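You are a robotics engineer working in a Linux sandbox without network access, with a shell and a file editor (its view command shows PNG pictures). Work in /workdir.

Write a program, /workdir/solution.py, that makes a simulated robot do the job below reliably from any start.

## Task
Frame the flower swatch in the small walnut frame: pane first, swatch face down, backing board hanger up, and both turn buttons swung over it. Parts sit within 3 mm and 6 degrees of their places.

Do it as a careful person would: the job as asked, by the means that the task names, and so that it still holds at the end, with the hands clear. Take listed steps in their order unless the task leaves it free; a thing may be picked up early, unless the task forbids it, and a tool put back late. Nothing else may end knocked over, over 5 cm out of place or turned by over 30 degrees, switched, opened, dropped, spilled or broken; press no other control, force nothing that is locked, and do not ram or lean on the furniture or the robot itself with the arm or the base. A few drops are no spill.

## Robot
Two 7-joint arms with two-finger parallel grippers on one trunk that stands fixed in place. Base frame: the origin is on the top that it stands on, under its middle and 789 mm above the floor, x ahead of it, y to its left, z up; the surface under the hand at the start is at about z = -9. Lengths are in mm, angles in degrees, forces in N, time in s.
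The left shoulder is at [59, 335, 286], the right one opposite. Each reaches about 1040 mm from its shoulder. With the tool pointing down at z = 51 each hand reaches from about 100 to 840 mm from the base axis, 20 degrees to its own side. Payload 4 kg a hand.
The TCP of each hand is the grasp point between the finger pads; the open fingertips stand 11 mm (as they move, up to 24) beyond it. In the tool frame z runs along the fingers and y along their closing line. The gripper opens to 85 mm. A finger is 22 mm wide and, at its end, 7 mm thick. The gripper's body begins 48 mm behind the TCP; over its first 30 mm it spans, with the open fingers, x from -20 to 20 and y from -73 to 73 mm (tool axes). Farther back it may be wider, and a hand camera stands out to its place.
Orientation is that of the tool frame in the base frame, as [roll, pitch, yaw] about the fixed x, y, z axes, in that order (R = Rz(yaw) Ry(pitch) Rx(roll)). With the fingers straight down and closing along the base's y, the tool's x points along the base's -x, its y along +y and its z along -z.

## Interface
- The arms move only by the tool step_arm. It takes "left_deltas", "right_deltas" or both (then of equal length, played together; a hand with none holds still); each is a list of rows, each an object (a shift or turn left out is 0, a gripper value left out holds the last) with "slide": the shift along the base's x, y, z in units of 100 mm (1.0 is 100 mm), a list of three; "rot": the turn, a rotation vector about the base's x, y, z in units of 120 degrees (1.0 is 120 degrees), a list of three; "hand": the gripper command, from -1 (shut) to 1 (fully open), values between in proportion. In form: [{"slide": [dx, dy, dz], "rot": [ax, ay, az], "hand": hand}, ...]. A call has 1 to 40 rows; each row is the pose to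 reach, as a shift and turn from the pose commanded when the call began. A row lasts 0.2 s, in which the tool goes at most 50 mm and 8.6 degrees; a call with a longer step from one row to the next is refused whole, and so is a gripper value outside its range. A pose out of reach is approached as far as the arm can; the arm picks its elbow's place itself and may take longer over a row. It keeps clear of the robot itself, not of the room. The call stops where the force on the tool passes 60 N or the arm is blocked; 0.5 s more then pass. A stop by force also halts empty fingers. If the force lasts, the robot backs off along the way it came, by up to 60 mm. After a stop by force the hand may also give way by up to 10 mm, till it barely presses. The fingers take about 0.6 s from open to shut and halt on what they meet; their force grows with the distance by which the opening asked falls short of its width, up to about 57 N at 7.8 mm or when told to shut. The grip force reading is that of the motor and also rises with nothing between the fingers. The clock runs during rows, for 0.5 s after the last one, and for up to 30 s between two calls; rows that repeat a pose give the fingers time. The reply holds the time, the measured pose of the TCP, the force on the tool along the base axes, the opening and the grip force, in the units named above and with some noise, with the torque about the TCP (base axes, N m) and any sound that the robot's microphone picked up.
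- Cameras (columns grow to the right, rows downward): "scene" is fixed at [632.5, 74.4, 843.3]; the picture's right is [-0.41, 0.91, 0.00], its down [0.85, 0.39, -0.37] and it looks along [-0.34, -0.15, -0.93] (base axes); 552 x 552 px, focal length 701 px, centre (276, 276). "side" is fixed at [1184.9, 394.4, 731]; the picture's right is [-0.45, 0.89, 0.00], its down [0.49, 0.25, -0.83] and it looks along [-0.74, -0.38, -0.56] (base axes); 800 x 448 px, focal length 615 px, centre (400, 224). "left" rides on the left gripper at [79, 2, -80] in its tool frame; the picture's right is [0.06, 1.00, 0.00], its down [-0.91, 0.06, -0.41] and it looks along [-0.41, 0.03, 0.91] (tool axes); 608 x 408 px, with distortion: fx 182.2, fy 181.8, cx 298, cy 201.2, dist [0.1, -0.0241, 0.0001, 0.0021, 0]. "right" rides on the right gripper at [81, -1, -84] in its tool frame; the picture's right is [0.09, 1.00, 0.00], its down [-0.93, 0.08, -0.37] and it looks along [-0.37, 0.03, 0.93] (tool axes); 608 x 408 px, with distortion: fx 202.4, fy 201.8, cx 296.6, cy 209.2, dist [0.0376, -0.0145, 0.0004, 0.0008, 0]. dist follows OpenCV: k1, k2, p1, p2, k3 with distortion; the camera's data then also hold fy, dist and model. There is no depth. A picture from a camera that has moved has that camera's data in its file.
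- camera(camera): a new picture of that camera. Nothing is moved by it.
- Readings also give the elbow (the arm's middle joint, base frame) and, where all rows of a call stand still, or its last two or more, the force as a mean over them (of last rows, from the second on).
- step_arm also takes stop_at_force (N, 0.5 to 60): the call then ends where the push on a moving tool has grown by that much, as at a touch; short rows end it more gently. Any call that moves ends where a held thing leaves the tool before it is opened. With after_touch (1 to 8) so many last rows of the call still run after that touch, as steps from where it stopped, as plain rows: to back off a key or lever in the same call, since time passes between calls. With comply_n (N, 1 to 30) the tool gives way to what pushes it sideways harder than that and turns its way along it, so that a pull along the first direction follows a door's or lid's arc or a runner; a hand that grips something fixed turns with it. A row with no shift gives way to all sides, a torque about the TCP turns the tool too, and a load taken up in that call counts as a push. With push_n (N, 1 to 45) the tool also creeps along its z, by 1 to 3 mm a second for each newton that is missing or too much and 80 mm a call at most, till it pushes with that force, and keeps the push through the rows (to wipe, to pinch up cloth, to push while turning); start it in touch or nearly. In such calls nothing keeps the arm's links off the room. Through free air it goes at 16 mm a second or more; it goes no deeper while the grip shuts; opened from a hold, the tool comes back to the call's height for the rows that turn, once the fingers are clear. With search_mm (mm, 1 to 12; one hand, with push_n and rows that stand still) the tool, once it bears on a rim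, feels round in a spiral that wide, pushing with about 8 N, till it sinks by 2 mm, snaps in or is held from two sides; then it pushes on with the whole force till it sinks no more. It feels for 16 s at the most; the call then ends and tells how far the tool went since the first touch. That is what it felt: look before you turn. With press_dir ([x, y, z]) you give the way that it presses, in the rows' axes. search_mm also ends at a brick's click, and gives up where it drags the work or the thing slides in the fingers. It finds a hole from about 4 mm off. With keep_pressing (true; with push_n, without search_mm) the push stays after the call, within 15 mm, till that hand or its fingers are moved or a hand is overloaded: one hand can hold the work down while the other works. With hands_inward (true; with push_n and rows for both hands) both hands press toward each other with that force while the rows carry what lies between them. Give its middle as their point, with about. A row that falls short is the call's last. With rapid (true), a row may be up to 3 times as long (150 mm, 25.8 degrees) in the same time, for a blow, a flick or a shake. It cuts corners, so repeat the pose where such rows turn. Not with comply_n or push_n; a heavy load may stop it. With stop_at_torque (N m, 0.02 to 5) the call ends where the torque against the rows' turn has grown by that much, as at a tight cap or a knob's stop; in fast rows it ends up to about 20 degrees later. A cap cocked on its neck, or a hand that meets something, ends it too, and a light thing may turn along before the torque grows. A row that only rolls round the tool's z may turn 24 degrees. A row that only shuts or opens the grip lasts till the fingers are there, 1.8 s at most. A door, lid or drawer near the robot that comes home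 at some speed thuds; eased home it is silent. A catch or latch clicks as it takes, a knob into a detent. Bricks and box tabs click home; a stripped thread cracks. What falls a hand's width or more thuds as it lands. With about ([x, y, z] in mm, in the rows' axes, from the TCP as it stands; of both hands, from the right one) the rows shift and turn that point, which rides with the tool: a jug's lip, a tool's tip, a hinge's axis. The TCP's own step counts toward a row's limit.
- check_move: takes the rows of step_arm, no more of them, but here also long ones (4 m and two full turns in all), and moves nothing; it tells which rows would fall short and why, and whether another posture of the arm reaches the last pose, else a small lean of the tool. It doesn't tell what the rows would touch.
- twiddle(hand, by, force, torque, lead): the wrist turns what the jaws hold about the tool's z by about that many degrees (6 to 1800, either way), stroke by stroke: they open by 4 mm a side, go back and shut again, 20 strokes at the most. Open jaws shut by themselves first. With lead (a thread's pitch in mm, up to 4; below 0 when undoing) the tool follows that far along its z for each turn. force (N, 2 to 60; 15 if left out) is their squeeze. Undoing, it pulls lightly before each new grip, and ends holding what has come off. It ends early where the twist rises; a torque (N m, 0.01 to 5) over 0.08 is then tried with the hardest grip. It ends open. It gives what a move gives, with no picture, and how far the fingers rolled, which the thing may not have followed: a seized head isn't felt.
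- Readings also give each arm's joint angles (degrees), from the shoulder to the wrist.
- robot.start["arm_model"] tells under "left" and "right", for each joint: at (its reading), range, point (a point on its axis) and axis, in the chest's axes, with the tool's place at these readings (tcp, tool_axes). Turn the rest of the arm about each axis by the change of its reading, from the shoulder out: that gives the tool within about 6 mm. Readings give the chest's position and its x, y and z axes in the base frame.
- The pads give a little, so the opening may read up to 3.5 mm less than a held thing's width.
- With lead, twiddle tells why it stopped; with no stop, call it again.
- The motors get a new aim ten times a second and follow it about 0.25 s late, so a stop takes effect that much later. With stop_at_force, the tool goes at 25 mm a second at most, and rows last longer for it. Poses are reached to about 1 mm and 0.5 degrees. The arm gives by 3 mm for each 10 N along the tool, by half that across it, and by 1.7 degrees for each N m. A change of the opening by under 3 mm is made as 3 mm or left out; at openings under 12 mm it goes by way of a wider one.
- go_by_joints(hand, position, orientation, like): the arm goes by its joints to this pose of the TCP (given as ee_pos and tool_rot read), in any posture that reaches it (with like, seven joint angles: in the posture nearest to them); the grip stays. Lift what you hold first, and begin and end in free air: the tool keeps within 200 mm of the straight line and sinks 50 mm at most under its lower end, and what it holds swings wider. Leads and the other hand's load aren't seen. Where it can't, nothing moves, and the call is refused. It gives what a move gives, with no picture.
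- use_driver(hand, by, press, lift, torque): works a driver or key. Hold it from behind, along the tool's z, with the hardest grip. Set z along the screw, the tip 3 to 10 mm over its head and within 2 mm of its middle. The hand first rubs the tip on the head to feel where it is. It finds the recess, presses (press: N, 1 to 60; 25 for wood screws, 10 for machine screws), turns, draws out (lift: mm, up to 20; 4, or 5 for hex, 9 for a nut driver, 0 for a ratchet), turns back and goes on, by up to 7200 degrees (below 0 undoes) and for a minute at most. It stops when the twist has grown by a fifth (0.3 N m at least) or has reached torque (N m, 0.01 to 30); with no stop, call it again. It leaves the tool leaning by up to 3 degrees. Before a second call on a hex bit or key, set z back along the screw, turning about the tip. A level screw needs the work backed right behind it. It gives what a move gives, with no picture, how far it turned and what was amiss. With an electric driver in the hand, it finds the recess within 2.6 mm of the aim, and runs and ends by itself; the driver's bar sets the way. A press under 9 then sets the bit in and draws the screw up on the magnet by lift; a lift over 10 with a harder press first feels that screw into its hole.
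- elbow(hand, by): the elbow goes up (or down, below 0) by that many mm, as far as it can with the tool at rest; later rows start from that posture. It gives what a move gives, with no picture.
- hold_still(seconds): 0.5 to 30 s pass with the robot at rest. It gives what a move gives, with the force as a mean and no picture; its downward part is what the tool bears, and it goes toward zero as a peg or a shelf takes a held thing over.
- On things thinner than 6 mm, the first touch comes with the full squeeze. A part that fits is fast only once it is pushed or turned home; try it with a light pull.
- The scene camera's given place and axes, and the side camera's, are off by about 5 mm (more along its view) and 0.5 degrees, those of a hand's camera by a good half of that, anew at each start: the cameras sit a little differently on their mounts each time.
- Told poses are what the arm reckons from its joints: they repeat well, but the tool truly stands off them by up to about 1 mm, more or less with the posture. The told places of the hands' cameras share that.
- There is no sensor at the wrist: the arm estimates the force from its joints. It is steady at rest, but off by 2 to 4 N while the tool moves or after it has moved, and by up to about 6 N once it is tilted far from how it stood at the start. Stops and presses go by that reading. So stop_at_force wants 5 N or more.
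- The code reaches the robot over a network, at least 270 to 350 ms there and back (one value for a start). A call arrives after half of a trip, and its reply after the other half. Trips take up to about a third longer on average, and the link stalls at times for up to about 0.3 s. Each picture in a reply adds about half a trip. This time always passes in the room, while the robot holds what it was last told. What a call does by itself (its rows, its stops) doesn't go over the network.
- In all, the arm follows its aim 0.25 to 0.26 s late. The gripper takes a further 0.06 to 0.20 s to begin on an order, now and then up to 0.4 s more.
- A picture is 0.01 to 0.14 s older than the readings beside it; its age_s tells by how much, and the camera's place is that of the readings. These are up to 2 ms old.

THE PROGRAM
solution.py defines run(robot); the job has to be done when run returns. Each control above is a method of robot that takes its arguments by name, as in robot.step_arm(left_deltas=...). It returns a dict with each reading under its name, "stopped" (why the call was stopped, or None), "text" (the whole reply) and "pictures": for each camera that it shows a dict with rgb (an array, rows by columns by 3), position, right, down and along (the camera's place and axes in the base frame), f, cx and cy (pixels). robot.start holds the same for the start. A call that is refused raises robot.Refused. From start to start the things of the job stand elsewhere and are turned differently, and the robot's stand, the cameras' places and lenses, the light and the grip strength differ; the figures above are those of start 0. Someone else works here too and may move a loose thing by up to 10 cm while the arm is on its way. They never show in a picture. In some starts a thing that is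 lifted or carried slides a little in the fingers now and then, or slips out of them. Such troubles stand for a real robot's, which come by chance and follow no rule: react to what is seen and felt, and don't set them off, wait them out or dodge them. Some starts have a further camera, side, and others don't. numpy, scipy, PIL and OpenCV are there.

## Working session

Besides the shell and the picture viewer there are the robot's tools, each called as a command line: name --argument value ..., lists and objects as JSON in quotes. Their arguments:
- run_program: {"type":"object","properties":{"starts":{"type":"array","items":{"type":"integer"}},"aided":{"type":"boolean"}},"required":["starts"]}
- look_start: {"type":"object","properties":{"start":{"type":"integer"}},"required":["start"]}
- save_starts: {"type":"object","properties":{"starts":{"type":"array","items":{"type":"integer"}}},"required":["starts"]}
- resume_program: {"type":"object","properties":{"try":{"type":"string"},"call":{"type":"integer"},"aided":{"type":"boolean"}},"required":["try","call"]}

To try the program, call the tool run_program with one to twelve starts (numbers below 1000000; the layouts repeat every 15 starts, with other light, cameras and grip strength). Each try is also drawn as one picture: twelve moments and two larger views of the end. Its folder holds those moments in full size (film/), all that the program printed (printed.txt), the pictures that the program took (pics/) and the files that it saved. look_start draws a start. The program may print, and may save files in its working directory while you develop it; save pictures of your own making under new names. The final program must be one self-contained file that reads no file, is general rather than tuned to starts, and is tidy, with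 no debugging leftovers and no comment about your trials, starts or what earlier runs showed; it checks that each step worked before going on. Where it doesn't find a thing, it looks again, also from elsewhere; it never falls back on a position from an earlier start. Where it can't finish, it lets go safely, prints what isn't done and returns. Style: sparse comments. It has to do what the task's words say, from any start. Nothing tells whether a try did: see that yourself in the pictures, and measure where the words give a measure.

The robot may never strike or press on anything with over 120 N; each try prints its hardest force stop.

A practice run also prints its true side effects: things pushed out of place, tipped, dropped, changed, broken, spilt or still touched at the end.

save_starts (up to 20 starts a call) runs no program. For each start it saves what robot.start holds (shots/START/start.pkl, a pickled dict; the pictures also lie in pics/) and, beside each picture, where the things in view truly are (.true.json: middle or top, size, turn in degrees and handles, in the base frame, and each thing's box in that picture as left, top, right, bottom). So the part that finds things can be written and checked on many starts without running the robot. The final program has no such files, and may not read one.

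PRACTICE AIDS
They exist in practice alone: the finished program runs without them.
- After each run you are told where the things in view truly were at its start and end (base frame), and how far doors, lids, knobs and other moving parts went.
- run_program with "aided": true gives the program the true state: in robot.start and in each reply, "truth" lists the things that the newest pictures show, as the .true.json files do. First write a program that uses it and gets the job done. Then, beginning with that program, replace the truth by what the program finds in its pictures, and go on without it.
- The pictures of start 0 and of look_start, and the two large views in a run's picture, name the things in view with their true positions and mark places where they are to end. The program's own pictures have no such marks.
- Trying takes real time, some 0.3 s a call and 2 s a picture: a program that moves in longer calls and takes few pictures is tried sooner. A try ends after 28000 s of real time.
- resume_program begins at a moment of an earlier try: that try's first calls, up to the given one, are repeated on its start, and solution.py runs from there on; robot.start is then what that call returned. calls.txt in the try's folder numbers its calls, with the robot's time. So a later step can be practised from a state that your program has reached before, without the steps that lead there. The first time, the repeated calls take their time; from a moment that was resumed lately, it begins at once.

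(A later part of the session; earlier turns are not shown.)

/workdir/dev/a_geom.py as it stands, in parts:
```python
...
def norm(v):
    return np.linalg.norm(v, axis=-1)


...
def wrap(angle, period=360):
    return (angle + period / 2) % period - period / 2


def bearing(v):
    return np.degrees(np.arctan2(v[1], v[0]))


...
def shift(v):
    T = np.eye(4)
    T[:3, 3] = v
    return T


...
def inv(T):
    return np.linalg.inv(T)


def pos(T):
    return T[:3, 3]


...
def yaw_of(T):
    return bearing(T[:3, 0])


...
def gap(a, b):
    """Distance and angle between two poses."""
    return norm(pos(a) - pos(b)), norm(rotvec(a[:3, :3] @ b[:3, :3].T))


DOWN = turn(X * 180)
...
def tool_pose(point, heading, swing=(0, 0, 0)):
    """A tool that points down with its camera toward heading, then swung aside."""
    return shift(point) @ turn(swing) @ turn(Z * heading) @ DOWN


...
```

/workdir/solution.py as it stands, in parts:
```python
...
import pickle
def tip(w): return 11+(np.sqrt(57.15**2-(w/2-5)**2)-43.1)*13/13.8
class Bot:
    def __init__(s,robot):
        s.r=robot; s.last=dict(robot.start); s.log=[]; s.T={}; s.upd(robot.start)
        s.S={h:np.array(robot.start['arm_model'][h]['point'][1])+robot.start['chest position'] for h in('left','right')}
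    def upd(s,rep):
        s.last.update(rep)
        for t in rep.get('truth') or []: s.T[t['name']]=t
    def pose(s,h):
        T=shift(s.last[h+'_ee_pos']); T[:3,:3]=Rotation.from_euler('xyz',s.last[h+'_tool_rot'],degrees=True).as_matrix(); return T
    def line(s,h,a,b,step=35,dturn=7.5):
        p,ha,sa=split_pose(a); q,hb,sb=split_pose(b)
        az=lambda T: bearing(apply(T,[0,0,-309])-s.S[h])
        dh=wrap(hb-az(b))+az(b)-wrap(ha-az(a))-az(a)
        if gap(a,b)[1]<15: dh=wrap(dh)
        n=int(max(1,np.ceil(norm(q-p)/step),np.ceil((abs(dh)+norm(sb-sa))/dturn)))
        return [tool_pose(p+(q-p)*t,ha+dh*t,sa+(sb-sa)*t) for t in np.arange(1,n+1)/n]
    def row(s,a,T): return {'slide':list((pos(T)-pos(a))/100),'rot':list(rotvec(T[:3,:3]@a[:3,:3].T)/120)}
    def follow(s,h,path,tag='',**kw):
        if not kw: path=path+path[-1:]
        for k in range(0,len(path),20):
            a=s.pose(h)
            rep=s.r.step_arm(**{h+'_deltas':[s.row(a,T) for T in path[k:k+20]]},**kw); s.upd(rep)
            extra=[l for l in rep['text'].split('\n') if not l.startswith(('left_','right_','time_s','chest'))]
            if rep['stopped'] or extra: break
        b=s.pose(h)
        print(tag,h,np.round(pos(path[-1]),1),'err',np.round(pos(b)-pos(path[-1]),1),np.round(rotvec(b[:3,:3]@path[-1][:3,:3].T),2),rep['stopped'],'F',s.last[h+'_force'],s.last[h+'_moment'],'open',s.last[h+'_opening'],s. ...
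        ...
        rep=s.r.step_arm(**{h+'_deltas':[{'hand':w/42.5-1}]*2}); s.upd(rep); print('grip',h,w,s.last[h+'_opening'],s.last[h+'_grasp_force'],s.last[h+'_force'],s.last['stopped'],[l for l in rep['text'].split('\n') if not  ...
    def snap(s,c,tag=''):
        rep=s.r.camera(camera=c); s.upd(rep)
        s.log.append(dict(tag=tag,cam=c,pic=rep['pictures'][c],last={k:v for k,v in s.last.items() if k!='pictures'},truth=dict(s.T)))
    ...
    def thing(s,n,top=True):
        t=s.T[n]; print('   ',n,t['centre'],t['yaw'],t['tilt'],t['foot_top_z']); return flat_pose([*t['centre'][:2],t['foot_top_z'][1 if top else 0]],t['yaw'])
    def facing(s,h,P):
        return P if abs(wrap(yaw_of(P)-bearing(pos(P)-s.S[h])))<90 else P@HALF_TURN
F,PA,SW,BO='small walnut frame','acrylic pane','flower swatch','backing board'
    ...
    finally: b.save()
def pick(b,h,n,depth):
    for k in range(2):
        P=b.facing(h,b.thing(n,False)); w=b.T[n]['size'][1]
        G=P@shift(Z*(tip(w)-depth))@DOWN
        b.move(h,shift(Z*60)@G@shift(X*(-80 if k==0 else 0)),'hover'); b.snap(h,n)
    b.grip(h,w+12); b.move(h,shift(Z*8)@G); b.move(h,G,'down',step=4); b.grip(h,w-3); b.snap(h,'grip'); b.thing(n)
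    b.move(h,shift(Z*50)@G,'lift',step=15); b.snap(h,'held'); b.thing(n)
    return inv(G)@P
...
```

View /tmp/z.png

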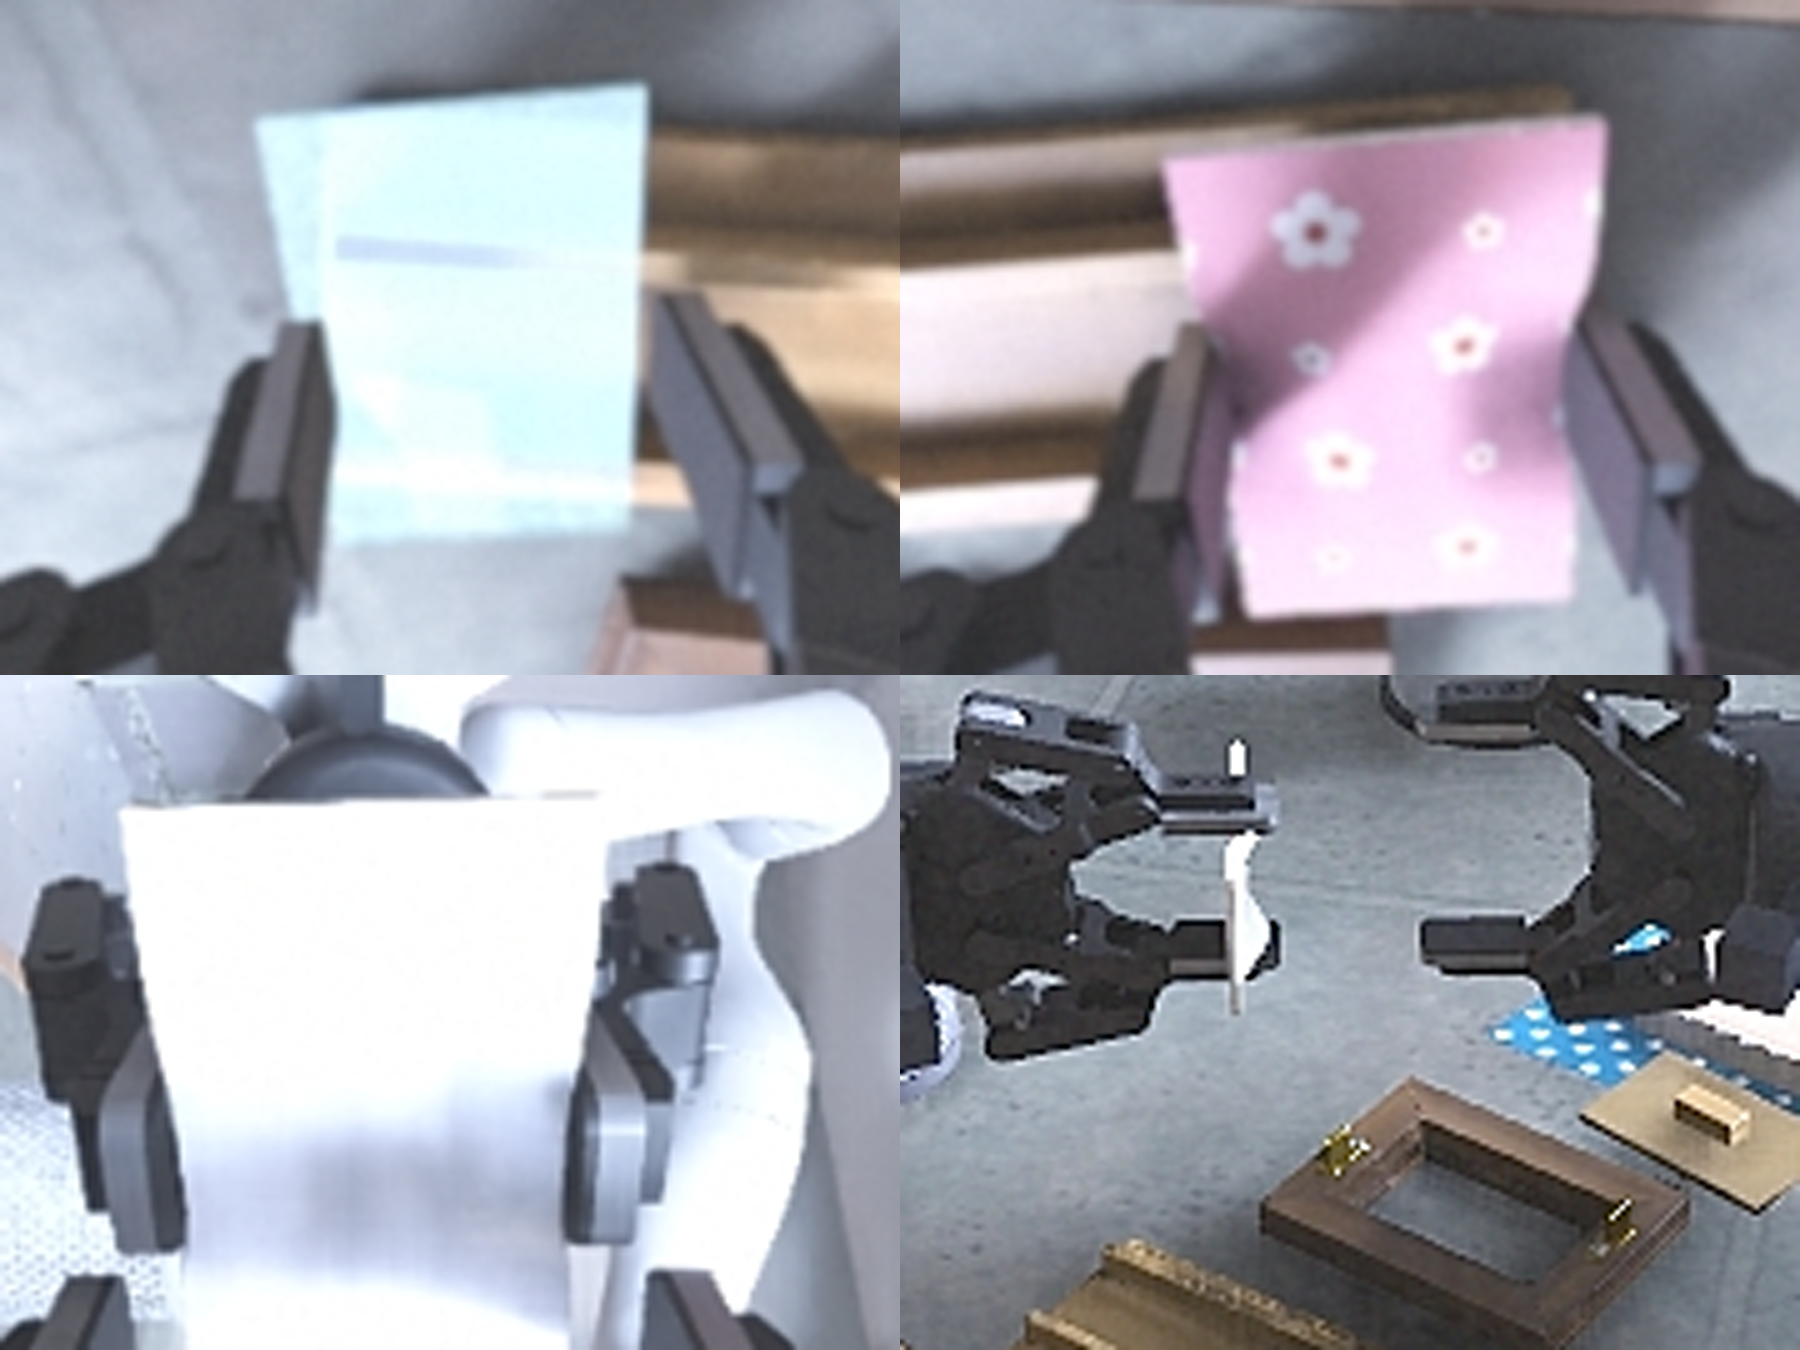

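View /workdir/runs/003_start16/film.png

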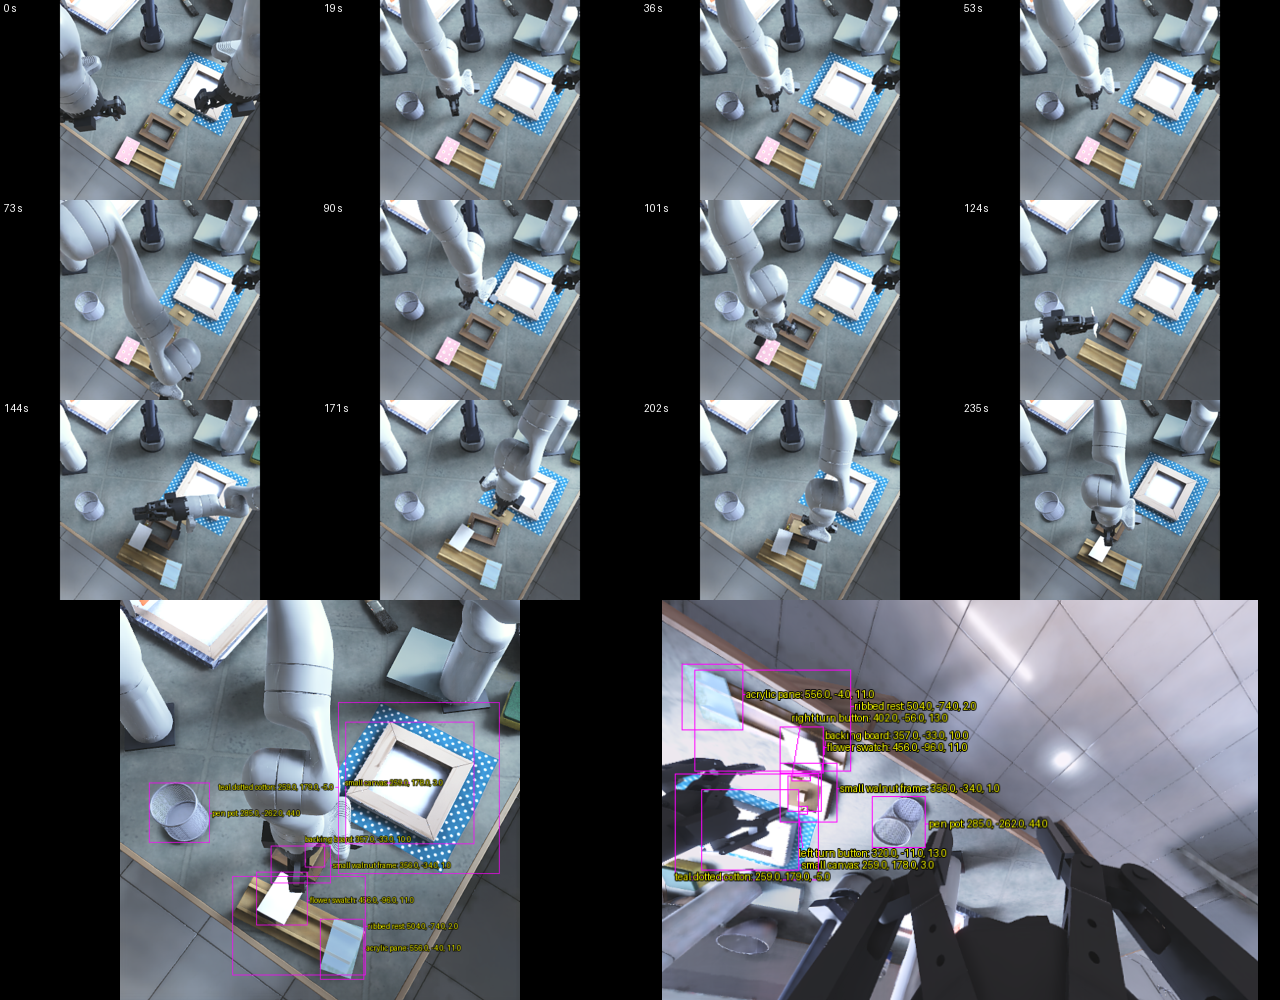

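```bash
cd /workdir; cat > dev/util.py <<'E'
import pickle,cv2,numpy as np
def proj(p,P):
    R=np.array([p['right'],p['down'],p['along']]); c=(np.asarray(P,float)-p['position'])@R.T
    x=c[...,0]/c[...,2]; y=c[...,1]/c[...,2]
    k1,k2,p1,p2,k3=p.get('dist',[0]*5); r=x*x+y*y; g=1+r*(k1+r*(k2+r*k3))
    return np.stack([p['cx']+p['f']*(x*g+2*p1*x*y+p2*(r+2*x*x)),p['cy']+p.get('fy',p['f'])*(y*g+p1*(r+2*y*y)+2*p2*x*y)],-1)
def rect(p,o,a,b,ra,rb,k):
    u,v=np.meshgrid(np.arange(ra[0],ra[1],1/k),np.arange(rb[0],rb[1],1/k))
    uv=proj(p,np.array(o)+u[...,None]*np.array(a)+v[...,None]*np.array(b)).astype(np.float32)
    im=cv2.remap(np.ascontiguousarray(p['rgb'][...,::-1]),uv[...,0],uv[...,1],cv2.INTER_CUBIC)
    return (255*(im/255.)**0.8).astype(np.uint8)
E
python3 - <<'E'
import sys; sys.path.insert(0,'dev')
from util import *
L=pickle.load(open('runs/003_start16/log.pkl','rb'));M=pickle.load(open('runs/002_start1/log.pkl','rb'))
a=np.radians(56);u=np.array([np.cos(a),np.sin(a),0]);v=np.array([-u[1],u[0],0])
A=rect(M[6]['pic'],[502,-76,10],u,-v,(-120,120),(-50,50),6)
B=rect(M[11]['pic'],[502,-76,10],u,-v,(-120,120),(-50,50),6)
c=lambda i,x,y:cv2.resize((255*(L[i]['pic']['rgb'][y:y+120,x:x+120,::-1]/255.)**.7).astype(np.uint8),None,fx=6,fy=6,interpolation=cv2.INTER_CUBIC)
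C=np.hstack([c(13,90,40),rect(L[16]['pic'],np.array([504,-74,0])-u*112,v,[0,0,-1],(-45,45),(-45,45),8)])
cv2.imwrite('/tmp/z.png',np.vstack([A,B,C]))
E
```

```text
(no output)
```

View /tmp/z.png

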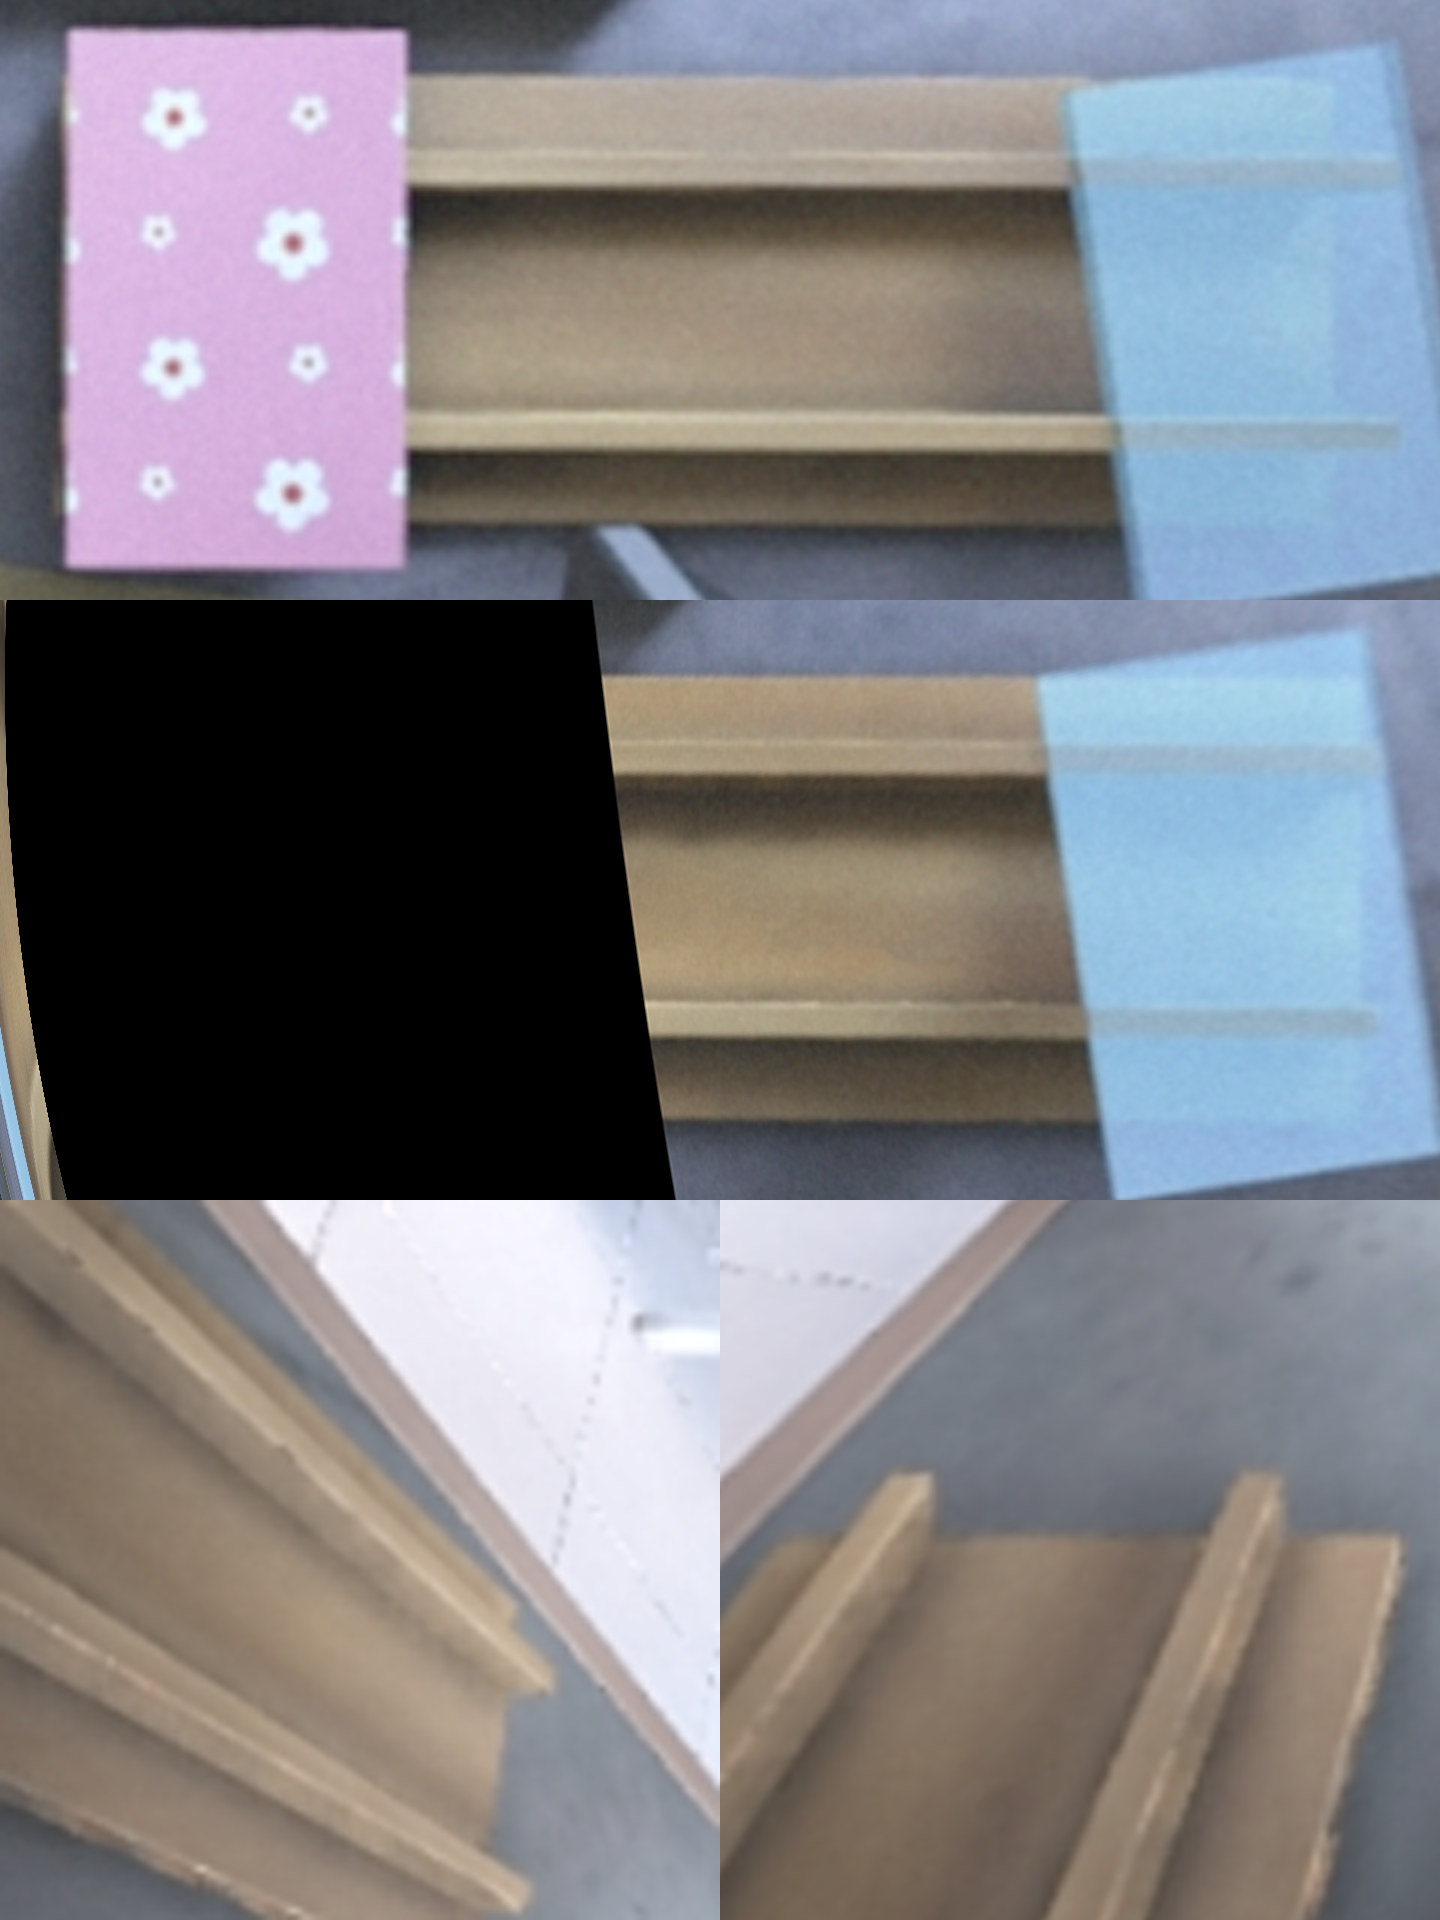

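```bash
cd /workdir; python3 - <<'E'
s=open('dev/x_mech.py').read()
s=s[:s.index('def pick(')]
s=s.replace("def tip(w): return 11+","def tip(w): return 10.5+")
s=s.replace("for h in('left','right')}\n","for h in('left','right')}\n        s.cmd={h:s.pose(h) for h in('left','right')}\n")
a=s.index("    def follow"); b=s.index("    def snap")
s=s[:a]+'''    def follow(s,h,path,tag='',hands=None,**kw):
        if not kw: path=path+path[-1:]; hands=hands and hands+hands[-1:]
        for k in range(0,len(path),20):
            a=s.cmd[h]
            rows=[s.row(a,T) for T in path[k:k+20]]
            if hands:
                for r,w in zip(rows,hands[k:k+20]): r['hand']=w/42.5-1
            rep=s.r.step_arm(**{h+'_deltas':rows},**kw); s.upd(rep)
            s.cmd[h]=path[k:k+20][-1]
            extra=[l for l in rep['text'].split('\\n') if not l.startswith(('left_','right_','time_s','chest')) and 'joints allow' not in l]
            if rep['stopped'] or any('reach' in l for l in extra): s.cmd[h]=s.pose(h); break
        b=s.pose(h)
        print(tag,h,np.round(pos(path[-1]),1),'err',np.round(pos(b)-pos(path[-1]),1),round(gap(b,path[-1])[1],1),'F',s.last[h+'_force'],'open',s.last[h+'_opening'],s.last[h+'_grasp_force'],'t',s.last['time_s'],np.round(s.last[h+'_joint angles']).astype(int),extra)
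    def move(s,h,T,tag='',step=35,**kw): s.follow(h,s.line(h,s.cmd[h],T,step),tag,**kw)
    def grip(s,h,*w): s.follow(h,[s.cmd[h]]*len(w),'grip%s'%list(w),list(w))
'''+s[b:]
s=s.replace("dh=wrap(hb-az(b))+az(b)-wrap(ha-az(a))-az(a)","dh=wrap(hb-az(b))+az(b)-wrap(ha-az(a))-az(a)")
open('dev/x_bot.py','w').write(s)
E
cat > dev/x_mech.py <<'E'
def pick(b,h,n,depth,sq):
    b.grip(h,85)
    for k in range(2):
        P=b.facing(h,b.thing(n,False)); w=b.T[n]['size'][1]
        G=P@shift(Z*(tip(w)-depth))@DOWN
        b.move(h,shift(Z*(60-20*k))@G,'hover')
    b.grip(h,w+10); b.move(h,shift(Z*8)@G); b.move(h,G,'down',step=4); b.grip(h,w+6,w+2,w-sq,w-sq); b.snap(h,'grip'); b.thing(n); b.thing('ribbed rest')
    b.move(h,shift(Z*30)@G,'lift',step=15); b.thing(n)
    return inv(G)@P,G
def place(b,h,n,H,w,clear):
    for k in range(2):
        P=b.facing(h,b.thing(F)); G=P@inv(H)
        b.move(h,shift(Z*(50 if k==0 else 20))@G@shift(X*(-80 if k==0 else 0)),'over'); b.snap(h,'over'); b.thing(n)
    P=b.facing(h,b.thing(F)); G=P@inv(H); b.move(h,shift(Z*20)@G)
    d=np.array(b.T[F]['centre'])-b.T[n]['centre']; d[2]=0
    if 12>norm(d)>1.5: G=shift(d)@G
    G=shift(Z*clear)@G
    b.move(h,G,'set',step=6); b.snap(h,'set'); b.thing(n)
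    b.grip(h,w+8); b.move(h,shift(Z*60)@G@shift(-X*70)); b.grip(h,85); b.snap(h,'after'); b.thing(n); b.thing(F)
def pinch_pose(point,d,alpha,w,side):
    # inner tip corner of the lower finger at point; d is the horizontal approach
    a=np.radians(alpha); z=d*np.cos(a)-Z*np.sin(a); n=d*np.sin(a)+Z*np.cos(a)
    T=shift(point+n*w/2-z*tip(w)); T[:3,:3]=np.c_[np.cross(n*side,z),n*side,z]; return T
def job(b):
    b.move('left',tool_pose([400,330,300],-140),'park')
    h='right'
    b.move(h,tool_pose([450,-150,200],90),'x')
    w=b.T[PA]['size'][1]
    for depth,sq in((6,3),(4,8),(2,2),(4,2)):
        H,G=pick(b,h,PA,depth,sq)
        if (depth,sq)!=(4,2): b.move(h,G,step=6); b.grip(h,w+10); b.move(h,shift(Z*40)@G)
    place(b,h,PA,H,w,4.3)
    S=b.thing(SW,False); R=b.thing('ribbed rest'); d=S[:3,1]*np.sign(S[:3,1]@(pos(S)-pos(R)))
    edge=pos(S)-d*w/2; far=edge+d*w; al=50; w0=26
    side=1
    if abs(wrap(yaw_of(pinch_pose(edge,d,al,w0,1))-bearing(edge-d*200-b.S[h])))>90: side=-1
    pp=lambda p,ww=w0: pinch_pose(p,d,al,ww,side)
    b.move(h,pp(edge-d*3+Z*50),'pre'); b.grip(h,w0); b.snap(h,'pre'); b.move(h,pp(edge-d*3),'pre',step=15)
    b.move(h,pp(edge-d*3-Z*12),'touch',step=1.5,stop_at_force=5)
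    d1=pos(pp(edge))[2]-pos(b.pose(h))[2]-1; print('d1',d1)
    b.move(h,pp(edge-d*3-Z*d1)); p=edge+d*(d1/np.tan(np.radians(al))+1.5)-Z*d1
    b.move(h,pp(p),'under',step=2); b.snap(h,'under'); b.snap('side'); b.thing(SW)
    path=[];hands=[]
    for th,ww in zip([5,11,17,23,29,35,40,44,47,48,48,48],[26,26,26,26,22,18,14,8,0,0,0,0]):
        t=np.radians(th); path.append(pp(p+d*w*(1-np.cos(t))+Z*w*np.sin(t),max(ww,2.5))); hands.append(ww)
    b.follow(h,path[:4],'scoop',hands[:4]); b.snap(h,'scoop'); b.thing(SW)
    b.follow(h,path[4:],'scoop',hands[4:]); b.snap(h,'pinch'); b.thing(SW)
    o=d1/np.sin(np.radians(al))
    b.move(h,shift(Z*45)@path[-1],'lift',step=15); b.snap(h,'lift'); b.thing(SW)
    Fp=b.thing(F); e=Fp[:3,1]*np.sign(-Fp[:3,1]@(pos(Fp)-b.S[h]))
    be=45; cb,sb=np.cos(np.radians(be)),np.sin(np.radians(be))
    low=pos(Fp)+e*(w/2-1)-Z*5.5
    qq=lambda p,ww: pinch_pose(p,e,be,ww,-side)
    q=low+(w-o)*(-e*cb+Z*sb)
    b.move(h,qq(q+Z*50-e*4,2.5),'carry'); b.snap(h,'carry'); b.thing(SW)
    b.move(h,qq(q+Z*12-e*4,2.5),'carry'); b.snap(h,'carry'); b.snap('scene'); b.thing(SW); print('expect',low+Z*12-e*4+w/2*(-e*cb+Z*sb)+1.3*(e*sb+Z*cb))
    b.move(h,qq(q-e*4,2.5),'in',step=4); b.move(h,qq(q,2.5),'in',step=2); b.thing(SW); b.thing(F)
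    b.follow(h,[qq(q,2.5),qq(q,10),qq(q,16)],'open',[16,16,16]); b.snap(h,'open'); b.thing(SW)
    for th in (38,31,25):
        t=np.radians(th); q2=q+w*(-e*(np.cos(t)-cb)+Z*(np.sin(t)-sb))
        b.move(h,qq(q2,16),'lower',step=3); b.thing(SW)
    b.snap(h,'lowered')
    b.move(h,qq(q2-e*12,16),'out',step=3); b.snap(h,'out'); b.thing(SW); b.thing(F)
    b.move(h,qq(q2-e*12+Z*50,16),'out')
    b.move(h,shift(Z*70)@b.facing(h,Fp)@DOWN@shift(-X*70)); b.grip(h,85); b.snap(h,'after'); b.thing(SW)
E
cat dev/a_geom.py dev/x_bot.py dev/x_mech.py > solution.py
```

```text
(no output)
```

run_program --starts '[31,46,61]' --aided true

```text
start 31: the program ran to its end; ended at 140 s after 93 calls; force stops 0; side effects: none; picture: runs/004_start31/film.png
truly, at the start (base frame, mm): small walnut frame middle [399.0, -21.0, 1.0], turned -127.0 degrees; acrylic pane middle [553.0, -7.0, 11.0], turned -25.0 degrees; flower swatch middle [456.0, -144.0, 12.0], turned 146.0 degrees; backing board middle [346.0, 70.0, 2.0], turned 46.0 degrees; left turn button middle [423.0, 28.0, 13.0], turned to 0.0 degrees (shut 90.0, open 0.0); pen pot middle [285.0, -262.0, 44.0], turned -125.0 degrees; small canvas middle [259.0, 178.0, 3.0], turned 52.0 degrees; teal dotted cotton middle [259.0, 179.0, -5.0], its own corners [[283.0, -14.0, -5.0], [449.0, 199.0, -5.0], [237.0, 368.0, -5.0], [70.0, 155.0, -5.0]], 100% lying open; right turn button middle [375.0, -70.0, 13.0], turned to 0.0 degrees (shut 90.0, open 0.0); ribbed rest middle [502.0, -76.0, 2.0], turned 56.0 degrees
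truly, at the end (base frame, mm): small walnut frame middle [399.0, -21.0, 1.0], turned -127.0 degrees; acrylic pane middle [551.0, -17.0, 11.0], turned -25.0 degrees; flower swatch middle [460.0, -138.0, 12.0], turned 146.0 degrees; backing board middle [346.0, 70.0, 2.0], turned 46.0 degrees; right turn button middle [375.0, -70.0, 13.0], turned to 0.0 degrees (shut 90.0, open 0.0); left turn button middle [423.0, 29.0, 13.0], turned to 0.0 degrees (shut 90.0, open 0.0); ribbed rest middle [514.0, -59.0, 2.0], turned 55.0 degrees; pen pot middle [285.0, -262.0, 44.0], turned -125.0 degrees; small canvas middle [259.0, 178.0, 3.0], turned 52.0 degrees; teal dotted cotton middle [259.0, 179.0, -5.0], its own corners [[283.0, -14.0, -5.0], [449.0, 199.0, -5.0], [237.0, 368.0, -5.0], [70.0, 155.0, -5.0]], 100% lying open; sponge middle [130.0, 443.0, 11.0]
truly, parts that move: left turn button turns from 90 (shut) to 0 (open) degrees: 0 at the start, 0 to 0 on the way, 0 at the end; right turn button turns from 90 (shut) to 0 (open) degrees: 0 at the start, 0 to 0 on the way, 0 at the end
  0.7 -0.4] 0.3 F [-0.3, 1.7, -1.1] open 0.0 64.4 t 112.0 [ 36  61   0  56  13 100 -72] []
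    flower swatch [460.0, -138.0, 12.0] 146.0 0 [10.0, 13.0]
    small walnut frame [399.0, -21.0, 1.0] -127.0 0 [-5.0, 8.0]
carry right [421.1 -37.6 103.9] err [ 0.2  0.1 -0.5] 0.4 F [-0.7, 1.3, 1.2] open 0.0 64.0 t 118.4 [ -6  62 -46  81  -1  69  26] []
    flower swatch [460.0, -138.0, 12.0] 146.0 0 [10.0, 13.0]
carry right [421.1 -37.6  65.9] err [-0.4  0.1 -0.4] 0.4 F [-2.2, -1.6, 0.8] open 0.0 63.7 t 120.3 [ -6  66 -44  81   0  66  27] []
    flower swatch [460.0, -138.0, 12.0] 146.0 0 [10.0, 13.0]
expect [395.94333781 -18.69663983  34.51112191]
in right [421.1 -37.6  53.9] err [-0.8 -0.1 -0.5] 0.4 F [-1.7, -0.2, 2.2] open 0.0 63.8 t 122.9 [ -6  67 -44  81   1  65  28] []
in right [417.9 -35.2  53.9] err [ 0.2 -0.5 -0.6] 0.4 F [-1.0, 0.2, 1.6] open 0.0 63.7 t 124.3 [ -6  67 -44  82   1  65  28] []
    flower swatch [460.0, -138.0, 12.0] 146.0 0 [10.0, 13.0]
    small walnut frame [399.0, -21.0, 1.0] -127.0 0 [-5.0, 8.0]
open right [414.1 -32.4  58.7] err [-0.3 -0.  -0.5] 0.1 F [0.2, 0.5, 0.5] open 16.1 0.2 t 126.3 [ -5  66 -44  82   1  65  28] []
    flower swatch [460.0, -138.0, 12.0] 146.0 0 [10.0, 13.0]
lower right [417.6 -35.   53.8] err [-0.3  0.3 -0.2] 0.1 F [-1.1, 0.6, 0.3] open 16.1 0.0 t 128.4 [ -5  67 -44  81   1  65  28] []
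    flower swatch [460.0, -138.0, 12.0] 146.0 0 [10.0, 13.0]
lower right [420.6 -37.2  48.3] err [-0.3  0.4 -0.8] 0.1 F [-1.8, 1.0, 0.5] open 16.1 0.1 t 130.0 [ -5  67 -43  81   1  65  28] []
    flower swatch [460.0, -138.0, 12.0] 146.0 0 [10.0, 13.0]
lower right [422.7 -38.8  43.3] err [-0.2  0.4 -0.1] 0.1 F [-1.4, -0.6, 1.3] open 16.1 0.0 t 131.5 [ -5  68 -43  80   1  65  29] []
    flower swatch [460.0, -138.0, 12.0] 146.0 0 [10.0, 13.0]
out right [432.3 -46.1  43.3] err [-0.7  0.6 -0.7] 0.1 F [-1.5, 0.5, 0.5] open 16.1 0.1 t 133.8 [ -6  68 -43  79   2  67  29] []
    flower swatch [460.0, -138.0, 12.0] 146.0 0 [10.0, 13.0]
    small walnut frame [399.0, -21.0, 1.0] -127.0 0 [-5.0, 8.0]
out right [432.3 -46.1  93.3] err [-0.1 -0.1 -0.1] 0.1 F [-0.8, -0.5, 1.6] open 16.1 0.0 t 135.7 [ -7  64 -45  79   1  71  27] []
 right [356.9 -76.9  78. ] err [0.3 0.1 0.1] 0.3 F [0.7, -0.1, 0.7] open 16.1 0.1 t 137.9 [ 23  33 -24 115  22  36  -9] []
grip[85] right [356.9 -76.9  78. ] err [ 0.2  0.1 -0.3] 0.1 F [0.2, -0.2, 0.5] open 85.2 0.0 t 139.7 [ 23  33 -24 115  22  36  -9] []
    flower swatch [460.0, -138.0, 12.0] 146.0 0 [10.0, 13.0]

start 46: the program ran to its end; ended at 145 s after 93 calls; force stops 0; side effects: none; picture: runs/004_start46/film.png
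truly, at the start (base frame, mm): small walnut frame middle [399.0, -21.0, 1.0], turned -127.0 degrees; acrylic pane middle [553.0, -7.0, 11.0], turned -25.0 degrees; flower swatch middle [456.0, -144.0, 12.0], turned 146.0 degrees; backing board middle [345.0, 71.0, 2.0], turned 46.0 degrees; pen pot middle [285.0, -262.0, 44.0], turned -125.0 degrees; left turn button middle [423.0, 28.0, 13.0], turned to 0.0 degrees (shut 90.0, open 0.0); ribbed rest middle [502.0, -76.0, 2.0], turned 56.0 degrees; right turn button middle [375.0, -70.0, 13.0], turned to 0.0 degrees (shut 90.0, open 0.0); small canvas middle [259.0, 178.0, 3.0], turned 52.0 degrees; teal dotted cotton middle [259.0, 179.0, -5.0], its own corners [[283.0, -14.0, -5.0], [449.0, 199.0, -5.0], [237.0, 368.0, -5.0], [70.0, 155.0, -5.0]], 100% lying open
truly, at the end (base frame, mm): small walnut frame middle [399.0, -21.0, 1.0], turned -127.0 degrees; acrylic pane middle [565.0, 5.0, 11.0], turned -24.0 degrees; flower swatch middle [457.0, -146.0, 12.0], turned 146.0 degrees; backing board middle [345.0, 71.0, 2.0], turned 46.0 degrees; right turn button middle [375.0, -70.0, 13.0], turned to 0.0 degrees (shut 90.0, open 0.0); left turn button middle [423.0, 28.0, 13.0], turned to 0.0 degrees (shut 90.0, open 0.0); ribbed rest middle [515.0, -59.0, 2.0], turned 56.0 degrees; pen pot middle [285.0, -262.0, 44.0], turned -125.0 degrees; small canvas middle [259.0, 178.0, 3.0], turned 52.0 degrees; teal dotted cotton middle [259.0, 179.0, -5.0], its own corners [[283.0, -14.0, -5.0], [449.0, 199.0, -5.0], [237.0, 368.0, -5.0], [70.0, 155.0, -5.0]], 100% lying open; sponge middle [130.0, 443.0, 11.0]
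truly, parts that move: left turn button turns from 90 (shut) to 0 (open) degrees: 0 at the start, 0 to 0 on the way, 0 at the end; right turn button turns from 90 (shut) to 0 (open) degrees: 0 at the start, 0 to 0 on the way, 0 at the end
.  -0.1 -0.5] 0.2 F [0.8, 2.4, -0.3] open 0.0 40.8 t 115.7 [ 37  61   3  56  11 101 -70] []
    flower swatch [457.0, -146.0, 12.0] 146.0 0 [10.0, 13.0]
    small walnut frame [399.0, -21.0, 1.0] -127.0 0 [-5.0, 8.0]
carry right [420.8 -37.5 103.6] err [ 0.7 -0.1  0.1] 0.2 F [-0.5, 0.3, -0.4] open 0.0 41.1 t 122.2 [ -5  61 -43  81  -3  70  28] []
    flower swatch [457.0, -146.0, 12.0] 146.0 0 [10.0, 13.0]
carry right [420.8 -37.5  65.6] err [-0.   0.1 -0.7] 0.3 F [0.2, 1.8, 0.9] open 0.0 41.2 t 124.3 [ -5  65 -42  81  -2  67  29] []
    flower swatch [457.0, -146.0, 12.0] 146.0 0 [10.0, 13.0]
expect [395.94333781 -18.69663983  34.51112191]
in right [420.8 -37.5  53.6] err [-0.  -0.2 -0.5] 0.3 F [-0.7, 1.1, 1.2] open 0.0 40.6 t 127.0 [ -5  66 -41  81  -1  66  30] []
in right [417.7 -35.1  53.6] err [ 0.6 -0.2 -1. ] 0.2 F [0.2, 0.1, 0.7] open 0.0 41.1 t 128.5 [ -4  66 -41  81  -1  65  30] []
    flower swatch [457.0, -146.0, 12.0] 146.0 0 [10.0, 13.0]
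    small walnut frame [399.0, -21.0, 1.0] -127.0 0 [-5.0, 8.0]
open right [413.9 -32.2  58.4] err [ 0.4 -0.3 -0.7] 0.2 F [1.4, 0.4, -1.8] open 16.0 0.0 t 130.4 [ -4  65 -42  82  -2  65  29] []
    flower swatch [457.0, -146.0, 12.0] 146.0 0 [10.0, 13.0]
lower right [417.4 -34.8  53.5] err [-0.5 -0.2 -0.9] 0.3 F [-0.1, 0.3, 0.6] open 16.0 0.0 t 132.5 [ -4  66 -41  82  -2  65  30] []
    flower swatch [457.0, -146.0, 12.0] 146.0 0 [10.0, 13.0]
lower right [420.3 -37.1  48.1] err [ 0.1 -0.  -0.8] 0.3 F [-1.4, 0.5, 0.1] open 16.0 0.1 t 134.2 [ -4  67 -41  81  -1  65  30] []
    flower swatch [457.0, -146.0, 12.0] 146.0 0 [10.0, 13.0]
lower right [422.5 -38.7  43.1] err [-0.1  0.3 -1. ] 0.3 F [-0.5, 0.2, 1.1] open 16.0 0.1 t 135.6 [ -4  67 -41  80  -1  65  30] []
    flower swatch [457.0, -146.0, 12.0] 146.0 0 [10.0, 13.0]
out right [432.  -45.9  43.1] err [ 0.3  0.1 -0.8] 0.3 F [-2.2, 1.0, 0.1] open 16.0 0.0 t 138.1 [ -5  68 -40  79  -1  67  31] []
    flower swatch [457.0, -146.0, 12.0] 146.0 0 [10.0, 13.0]
    small walnut frame [399.0, -21.0, 1.0] -127.0 0 [-5.0, 8.0]
out right [432.  -45.9  93.1] err [-0.2  0.1 -0.8] 0.2 F [1.7, 0.5, -1.1] open 16.0 0.0 t 140.0 [ -6  63 -42  79  -2  71  29] []
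 right [356.9 -76.9  78. ] err [-0.2  0.4 -0.3] 0.3 F [0.6, 1.1, -2.0] open 16.0 0.1 t 142.4 [ 26  33 -20 115  19  36  -6] []
grip[85] right [356.9 -76.9  78. ] err [-0.2  0.4 -0.6] 0.3 F [0.6, 1.0, -2.1] open 85.2 0.2 t 144.3 [ 26  33 -20 115  19  36  -6] []
    flower swatch [457.0, -146.0, 12.0] 146.0 0 [10.0, 13.0]

start 61: the program ran to its end; ended at 142 s after 93 calls; force stops 0; side effects: none; picture: runs/004_start61/film.png
truly, at the start (base frame, mm): small walnut frame middle [399.0, -21.0, 1.0], turned -127.0 degrees; acrylic pane middle [553.0, -7.0, 11.0], turned -25.0 degrees; flower swatch middle [456.0, -144.0, 12.0], turned 146.0 degrees; backing board middle [346.0, 70.0, 2.0], turned 46.0 degrees; right turn button middle [375.0, -70.0, 13.0], turned to 0.0 degrees (shut 90.0, open 0.0); left turn button middle [423.0, 28.0, 13.0], turned to 0.0 degrees (shut 90.0, open 0.0); pen pot middle [285.0, -263.0, 44.0], turned -125.0 degrees; ribbed rest middle [502.0, -76.0, 2.0], turned 56.0 degrees; small canvas middle [259.0, 178.0, 3.0], turned 52.0 degrees; teal dotted cotton middle [259.0, 179.0, -5.0], its own corners [[283.0, -14.0, -5.0], [449.0, 199.0, -5.0], [237.0, 368.0, -5.0], [70.0, 155.0, -5.0]], 100% lying open
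truly, at the end (base frame, mm): small walnut frame middle [399.0, -21.0, 1.0], turned -127.0 degrees; acrylic pane middle [551.0, -13.0, 11.0], turned -25.0 degrees; flower swatch middle [449.0, -153.0, 12.0], turned 146.0 degrees; backing board middle [346.0, 70.0, 2.0], turned 46.0 degrees; right turn button middle [375.0, -70.0, 13.0], turned to 0.0 degrees (shut 90.0, open 0.0); left turn button middle [423.0, 28.0, 13.0], turned to 0.0 degrees (shut 90.0, open 0.0); ribbed rest middle [502.0, -75.0, 2.0], turned 56.0 degrees; pen pot middle [285.0, -263.0, 44.0], turned -125.0 degrees; small canvas middle [259.0, 178.0, 3.0], turned 52.0 degrees; teal dotted cotton middle [259.0, 179.0, -5.0], its own corners [[283.0, -14.0, -5.0], [449.0, 199.0, -5.0], [237.0, 368.0, -5.0], [70.0, 155.0, -5.0]], 100% lying open; sponge middle [130.0, 443.0, 11.0]
truly, parts that move: right turn button turns from 90 (shut) to 0 (open) degrees: 0 at the start, 0 to 0 on the way, 0 at the end; left turn button turns from 90 (shut) to 0 (open) degrees: 0 at the start, 0 to 0 on the way, 0 at the end
0.6 F [-3.4, -1.2, -1.4] open 0.0 40.7 t 113.2 [ 43  60  19  62   1  97 -62] []
    flower swatch [449.0, -153.0, 12.0] 146.0 0 [10.0, 13.0]
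    small walnut frame [399.0, -21.0, 1.0] -127.0 0 [-5.0, 8.0]
carry right [419.7 -36.6 102.1] err [-1.2 -1.4 -0.6] 0.9 F [0.8, -1.8, 1.3] open 0.0 39.9 t 119.5 [  3  55 -26  82 -17  70  39] []
    flower swatch [449.0, -153.0, 12.0] 146.0 0 [10.0, 13.0]
carry right [419.7 -36.6  64.1] err [-1.4 -1.8 -1.5] 0.6 F [-0.7, -1.9, 3.1] open 0.0 40.4 t 121.5 [  3  60 -25  82 -16  67  41] []
    flower swatch [449.0, -153.0, 12.0] 146.0 0 [10.0, 13.0]
expect [395.94333781 -18.69663983  34.51112191]
in right [419.7 -36.6  52.1] err [-1.  -1.4 -0.9] 0.7 F [-0.9, -1.5, 3.5] open 0.0 40.3 t 124.1 [  3  61 -25  82 -16  66  42] []
in right [416.5 -34.2  52.1] err [-1.  -1.7 -0.8] 0.7 F [0.6, -1.0, 3.2] open 0.0 40.4 t 125.6 [  3  60 -25  83 -16  66  41] []
    flower swatch [449.0, -153.0, 12.0] 146.0 0 [10.0, 13.0]
    small walnut frame [399.0, -21.0, 1.0] -127.0 0 [-5.0, 8.0]
open right [412.7 -31.3  56.9] err [-0.9 -0.9 -0.8] 0.7 F [-1.4, -1.2, 1.0] open 16.1 0.0 t 127.6 [  4  60 -26  83 -16  66  41] []
    flower swatch [449.0, -153.0, 12.0] 146.0 0 [10.0, 13.0]
lower right [416.2 -33.9  52. ] err [-1.  -1.2 -1. ] 0.8 F [-1.8, -1.7, 3.1] open 16.1 0.1 t 129.8 [  3  60 -25  83 -16  66  41] []
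    flower swatch [449.0, -153.0, 12.0] 146.0 0 [10.0, 13.0]
lower right [419.2 -36.2  46.6] err [-1.1 -1.  -1.6] 0.8 F [-2.2, -2.4, 2.7] open 16.1 0.1 t 131.4 [  3  61 -25  82 -16  66  42] []
    flower swatch [449.0, -153.0, 12.0] 146.0 0 [10.0, 13.0]
lower right [421.3 -37.8  41.6] err [-1.1 -1.2 -0.4] 0.8 F [0.3, -1.4, 1.1] open 16.1 0.1 t 132.8 [  3  62 -25  82 -16  66  42] []
    flower swatch [449.0, -153.0, 12.0] 146.0 0 [10.0, 13.0]
out right [430.9 -45.   41.6] err [-1.5 -1.3 -1.1] 0.8 F [-1.7, -1.6, 0.7] open 16.1 0.0 t 135.2 [  2  62 -25  80 -15  67  42] []
    flower swatch [449.0, -153.0, 12.0] 146.0 0 [10.0, 13.0]
    small walnut frame [399.0, -21.0, 1.0] -127.0 0 [-5.0, 8.0]
out right [430.9 -45.   91.6] err [-0.9 -0.8 -0.8] 0.8 F [-1.6, -1.0, 3.2] open 16.1 0.0 t 137.2 [  2  57 -26  80 -16  72  40] []
 right [356.9 -76.9  78. ] err [-1.4 -2.  -1.2] 0.7 F [-0.9, -1.6, -0.7] open 16.1 0.0 t 139.6 [ 37  31  -5 116   6  34   6] []
grip[85] right [356.9 -76.9  78. ] err [-1.1 -1.5 -1.2] 0.7 F [-0.5, -1.6, -0.4] open 85.2 0.0 t 141.4 [ 37  31  -5 116   6  34   6] []
    flower swatch [449.0, -153.0, 12.0] 146.0 0 [10.0, 13.0]
```

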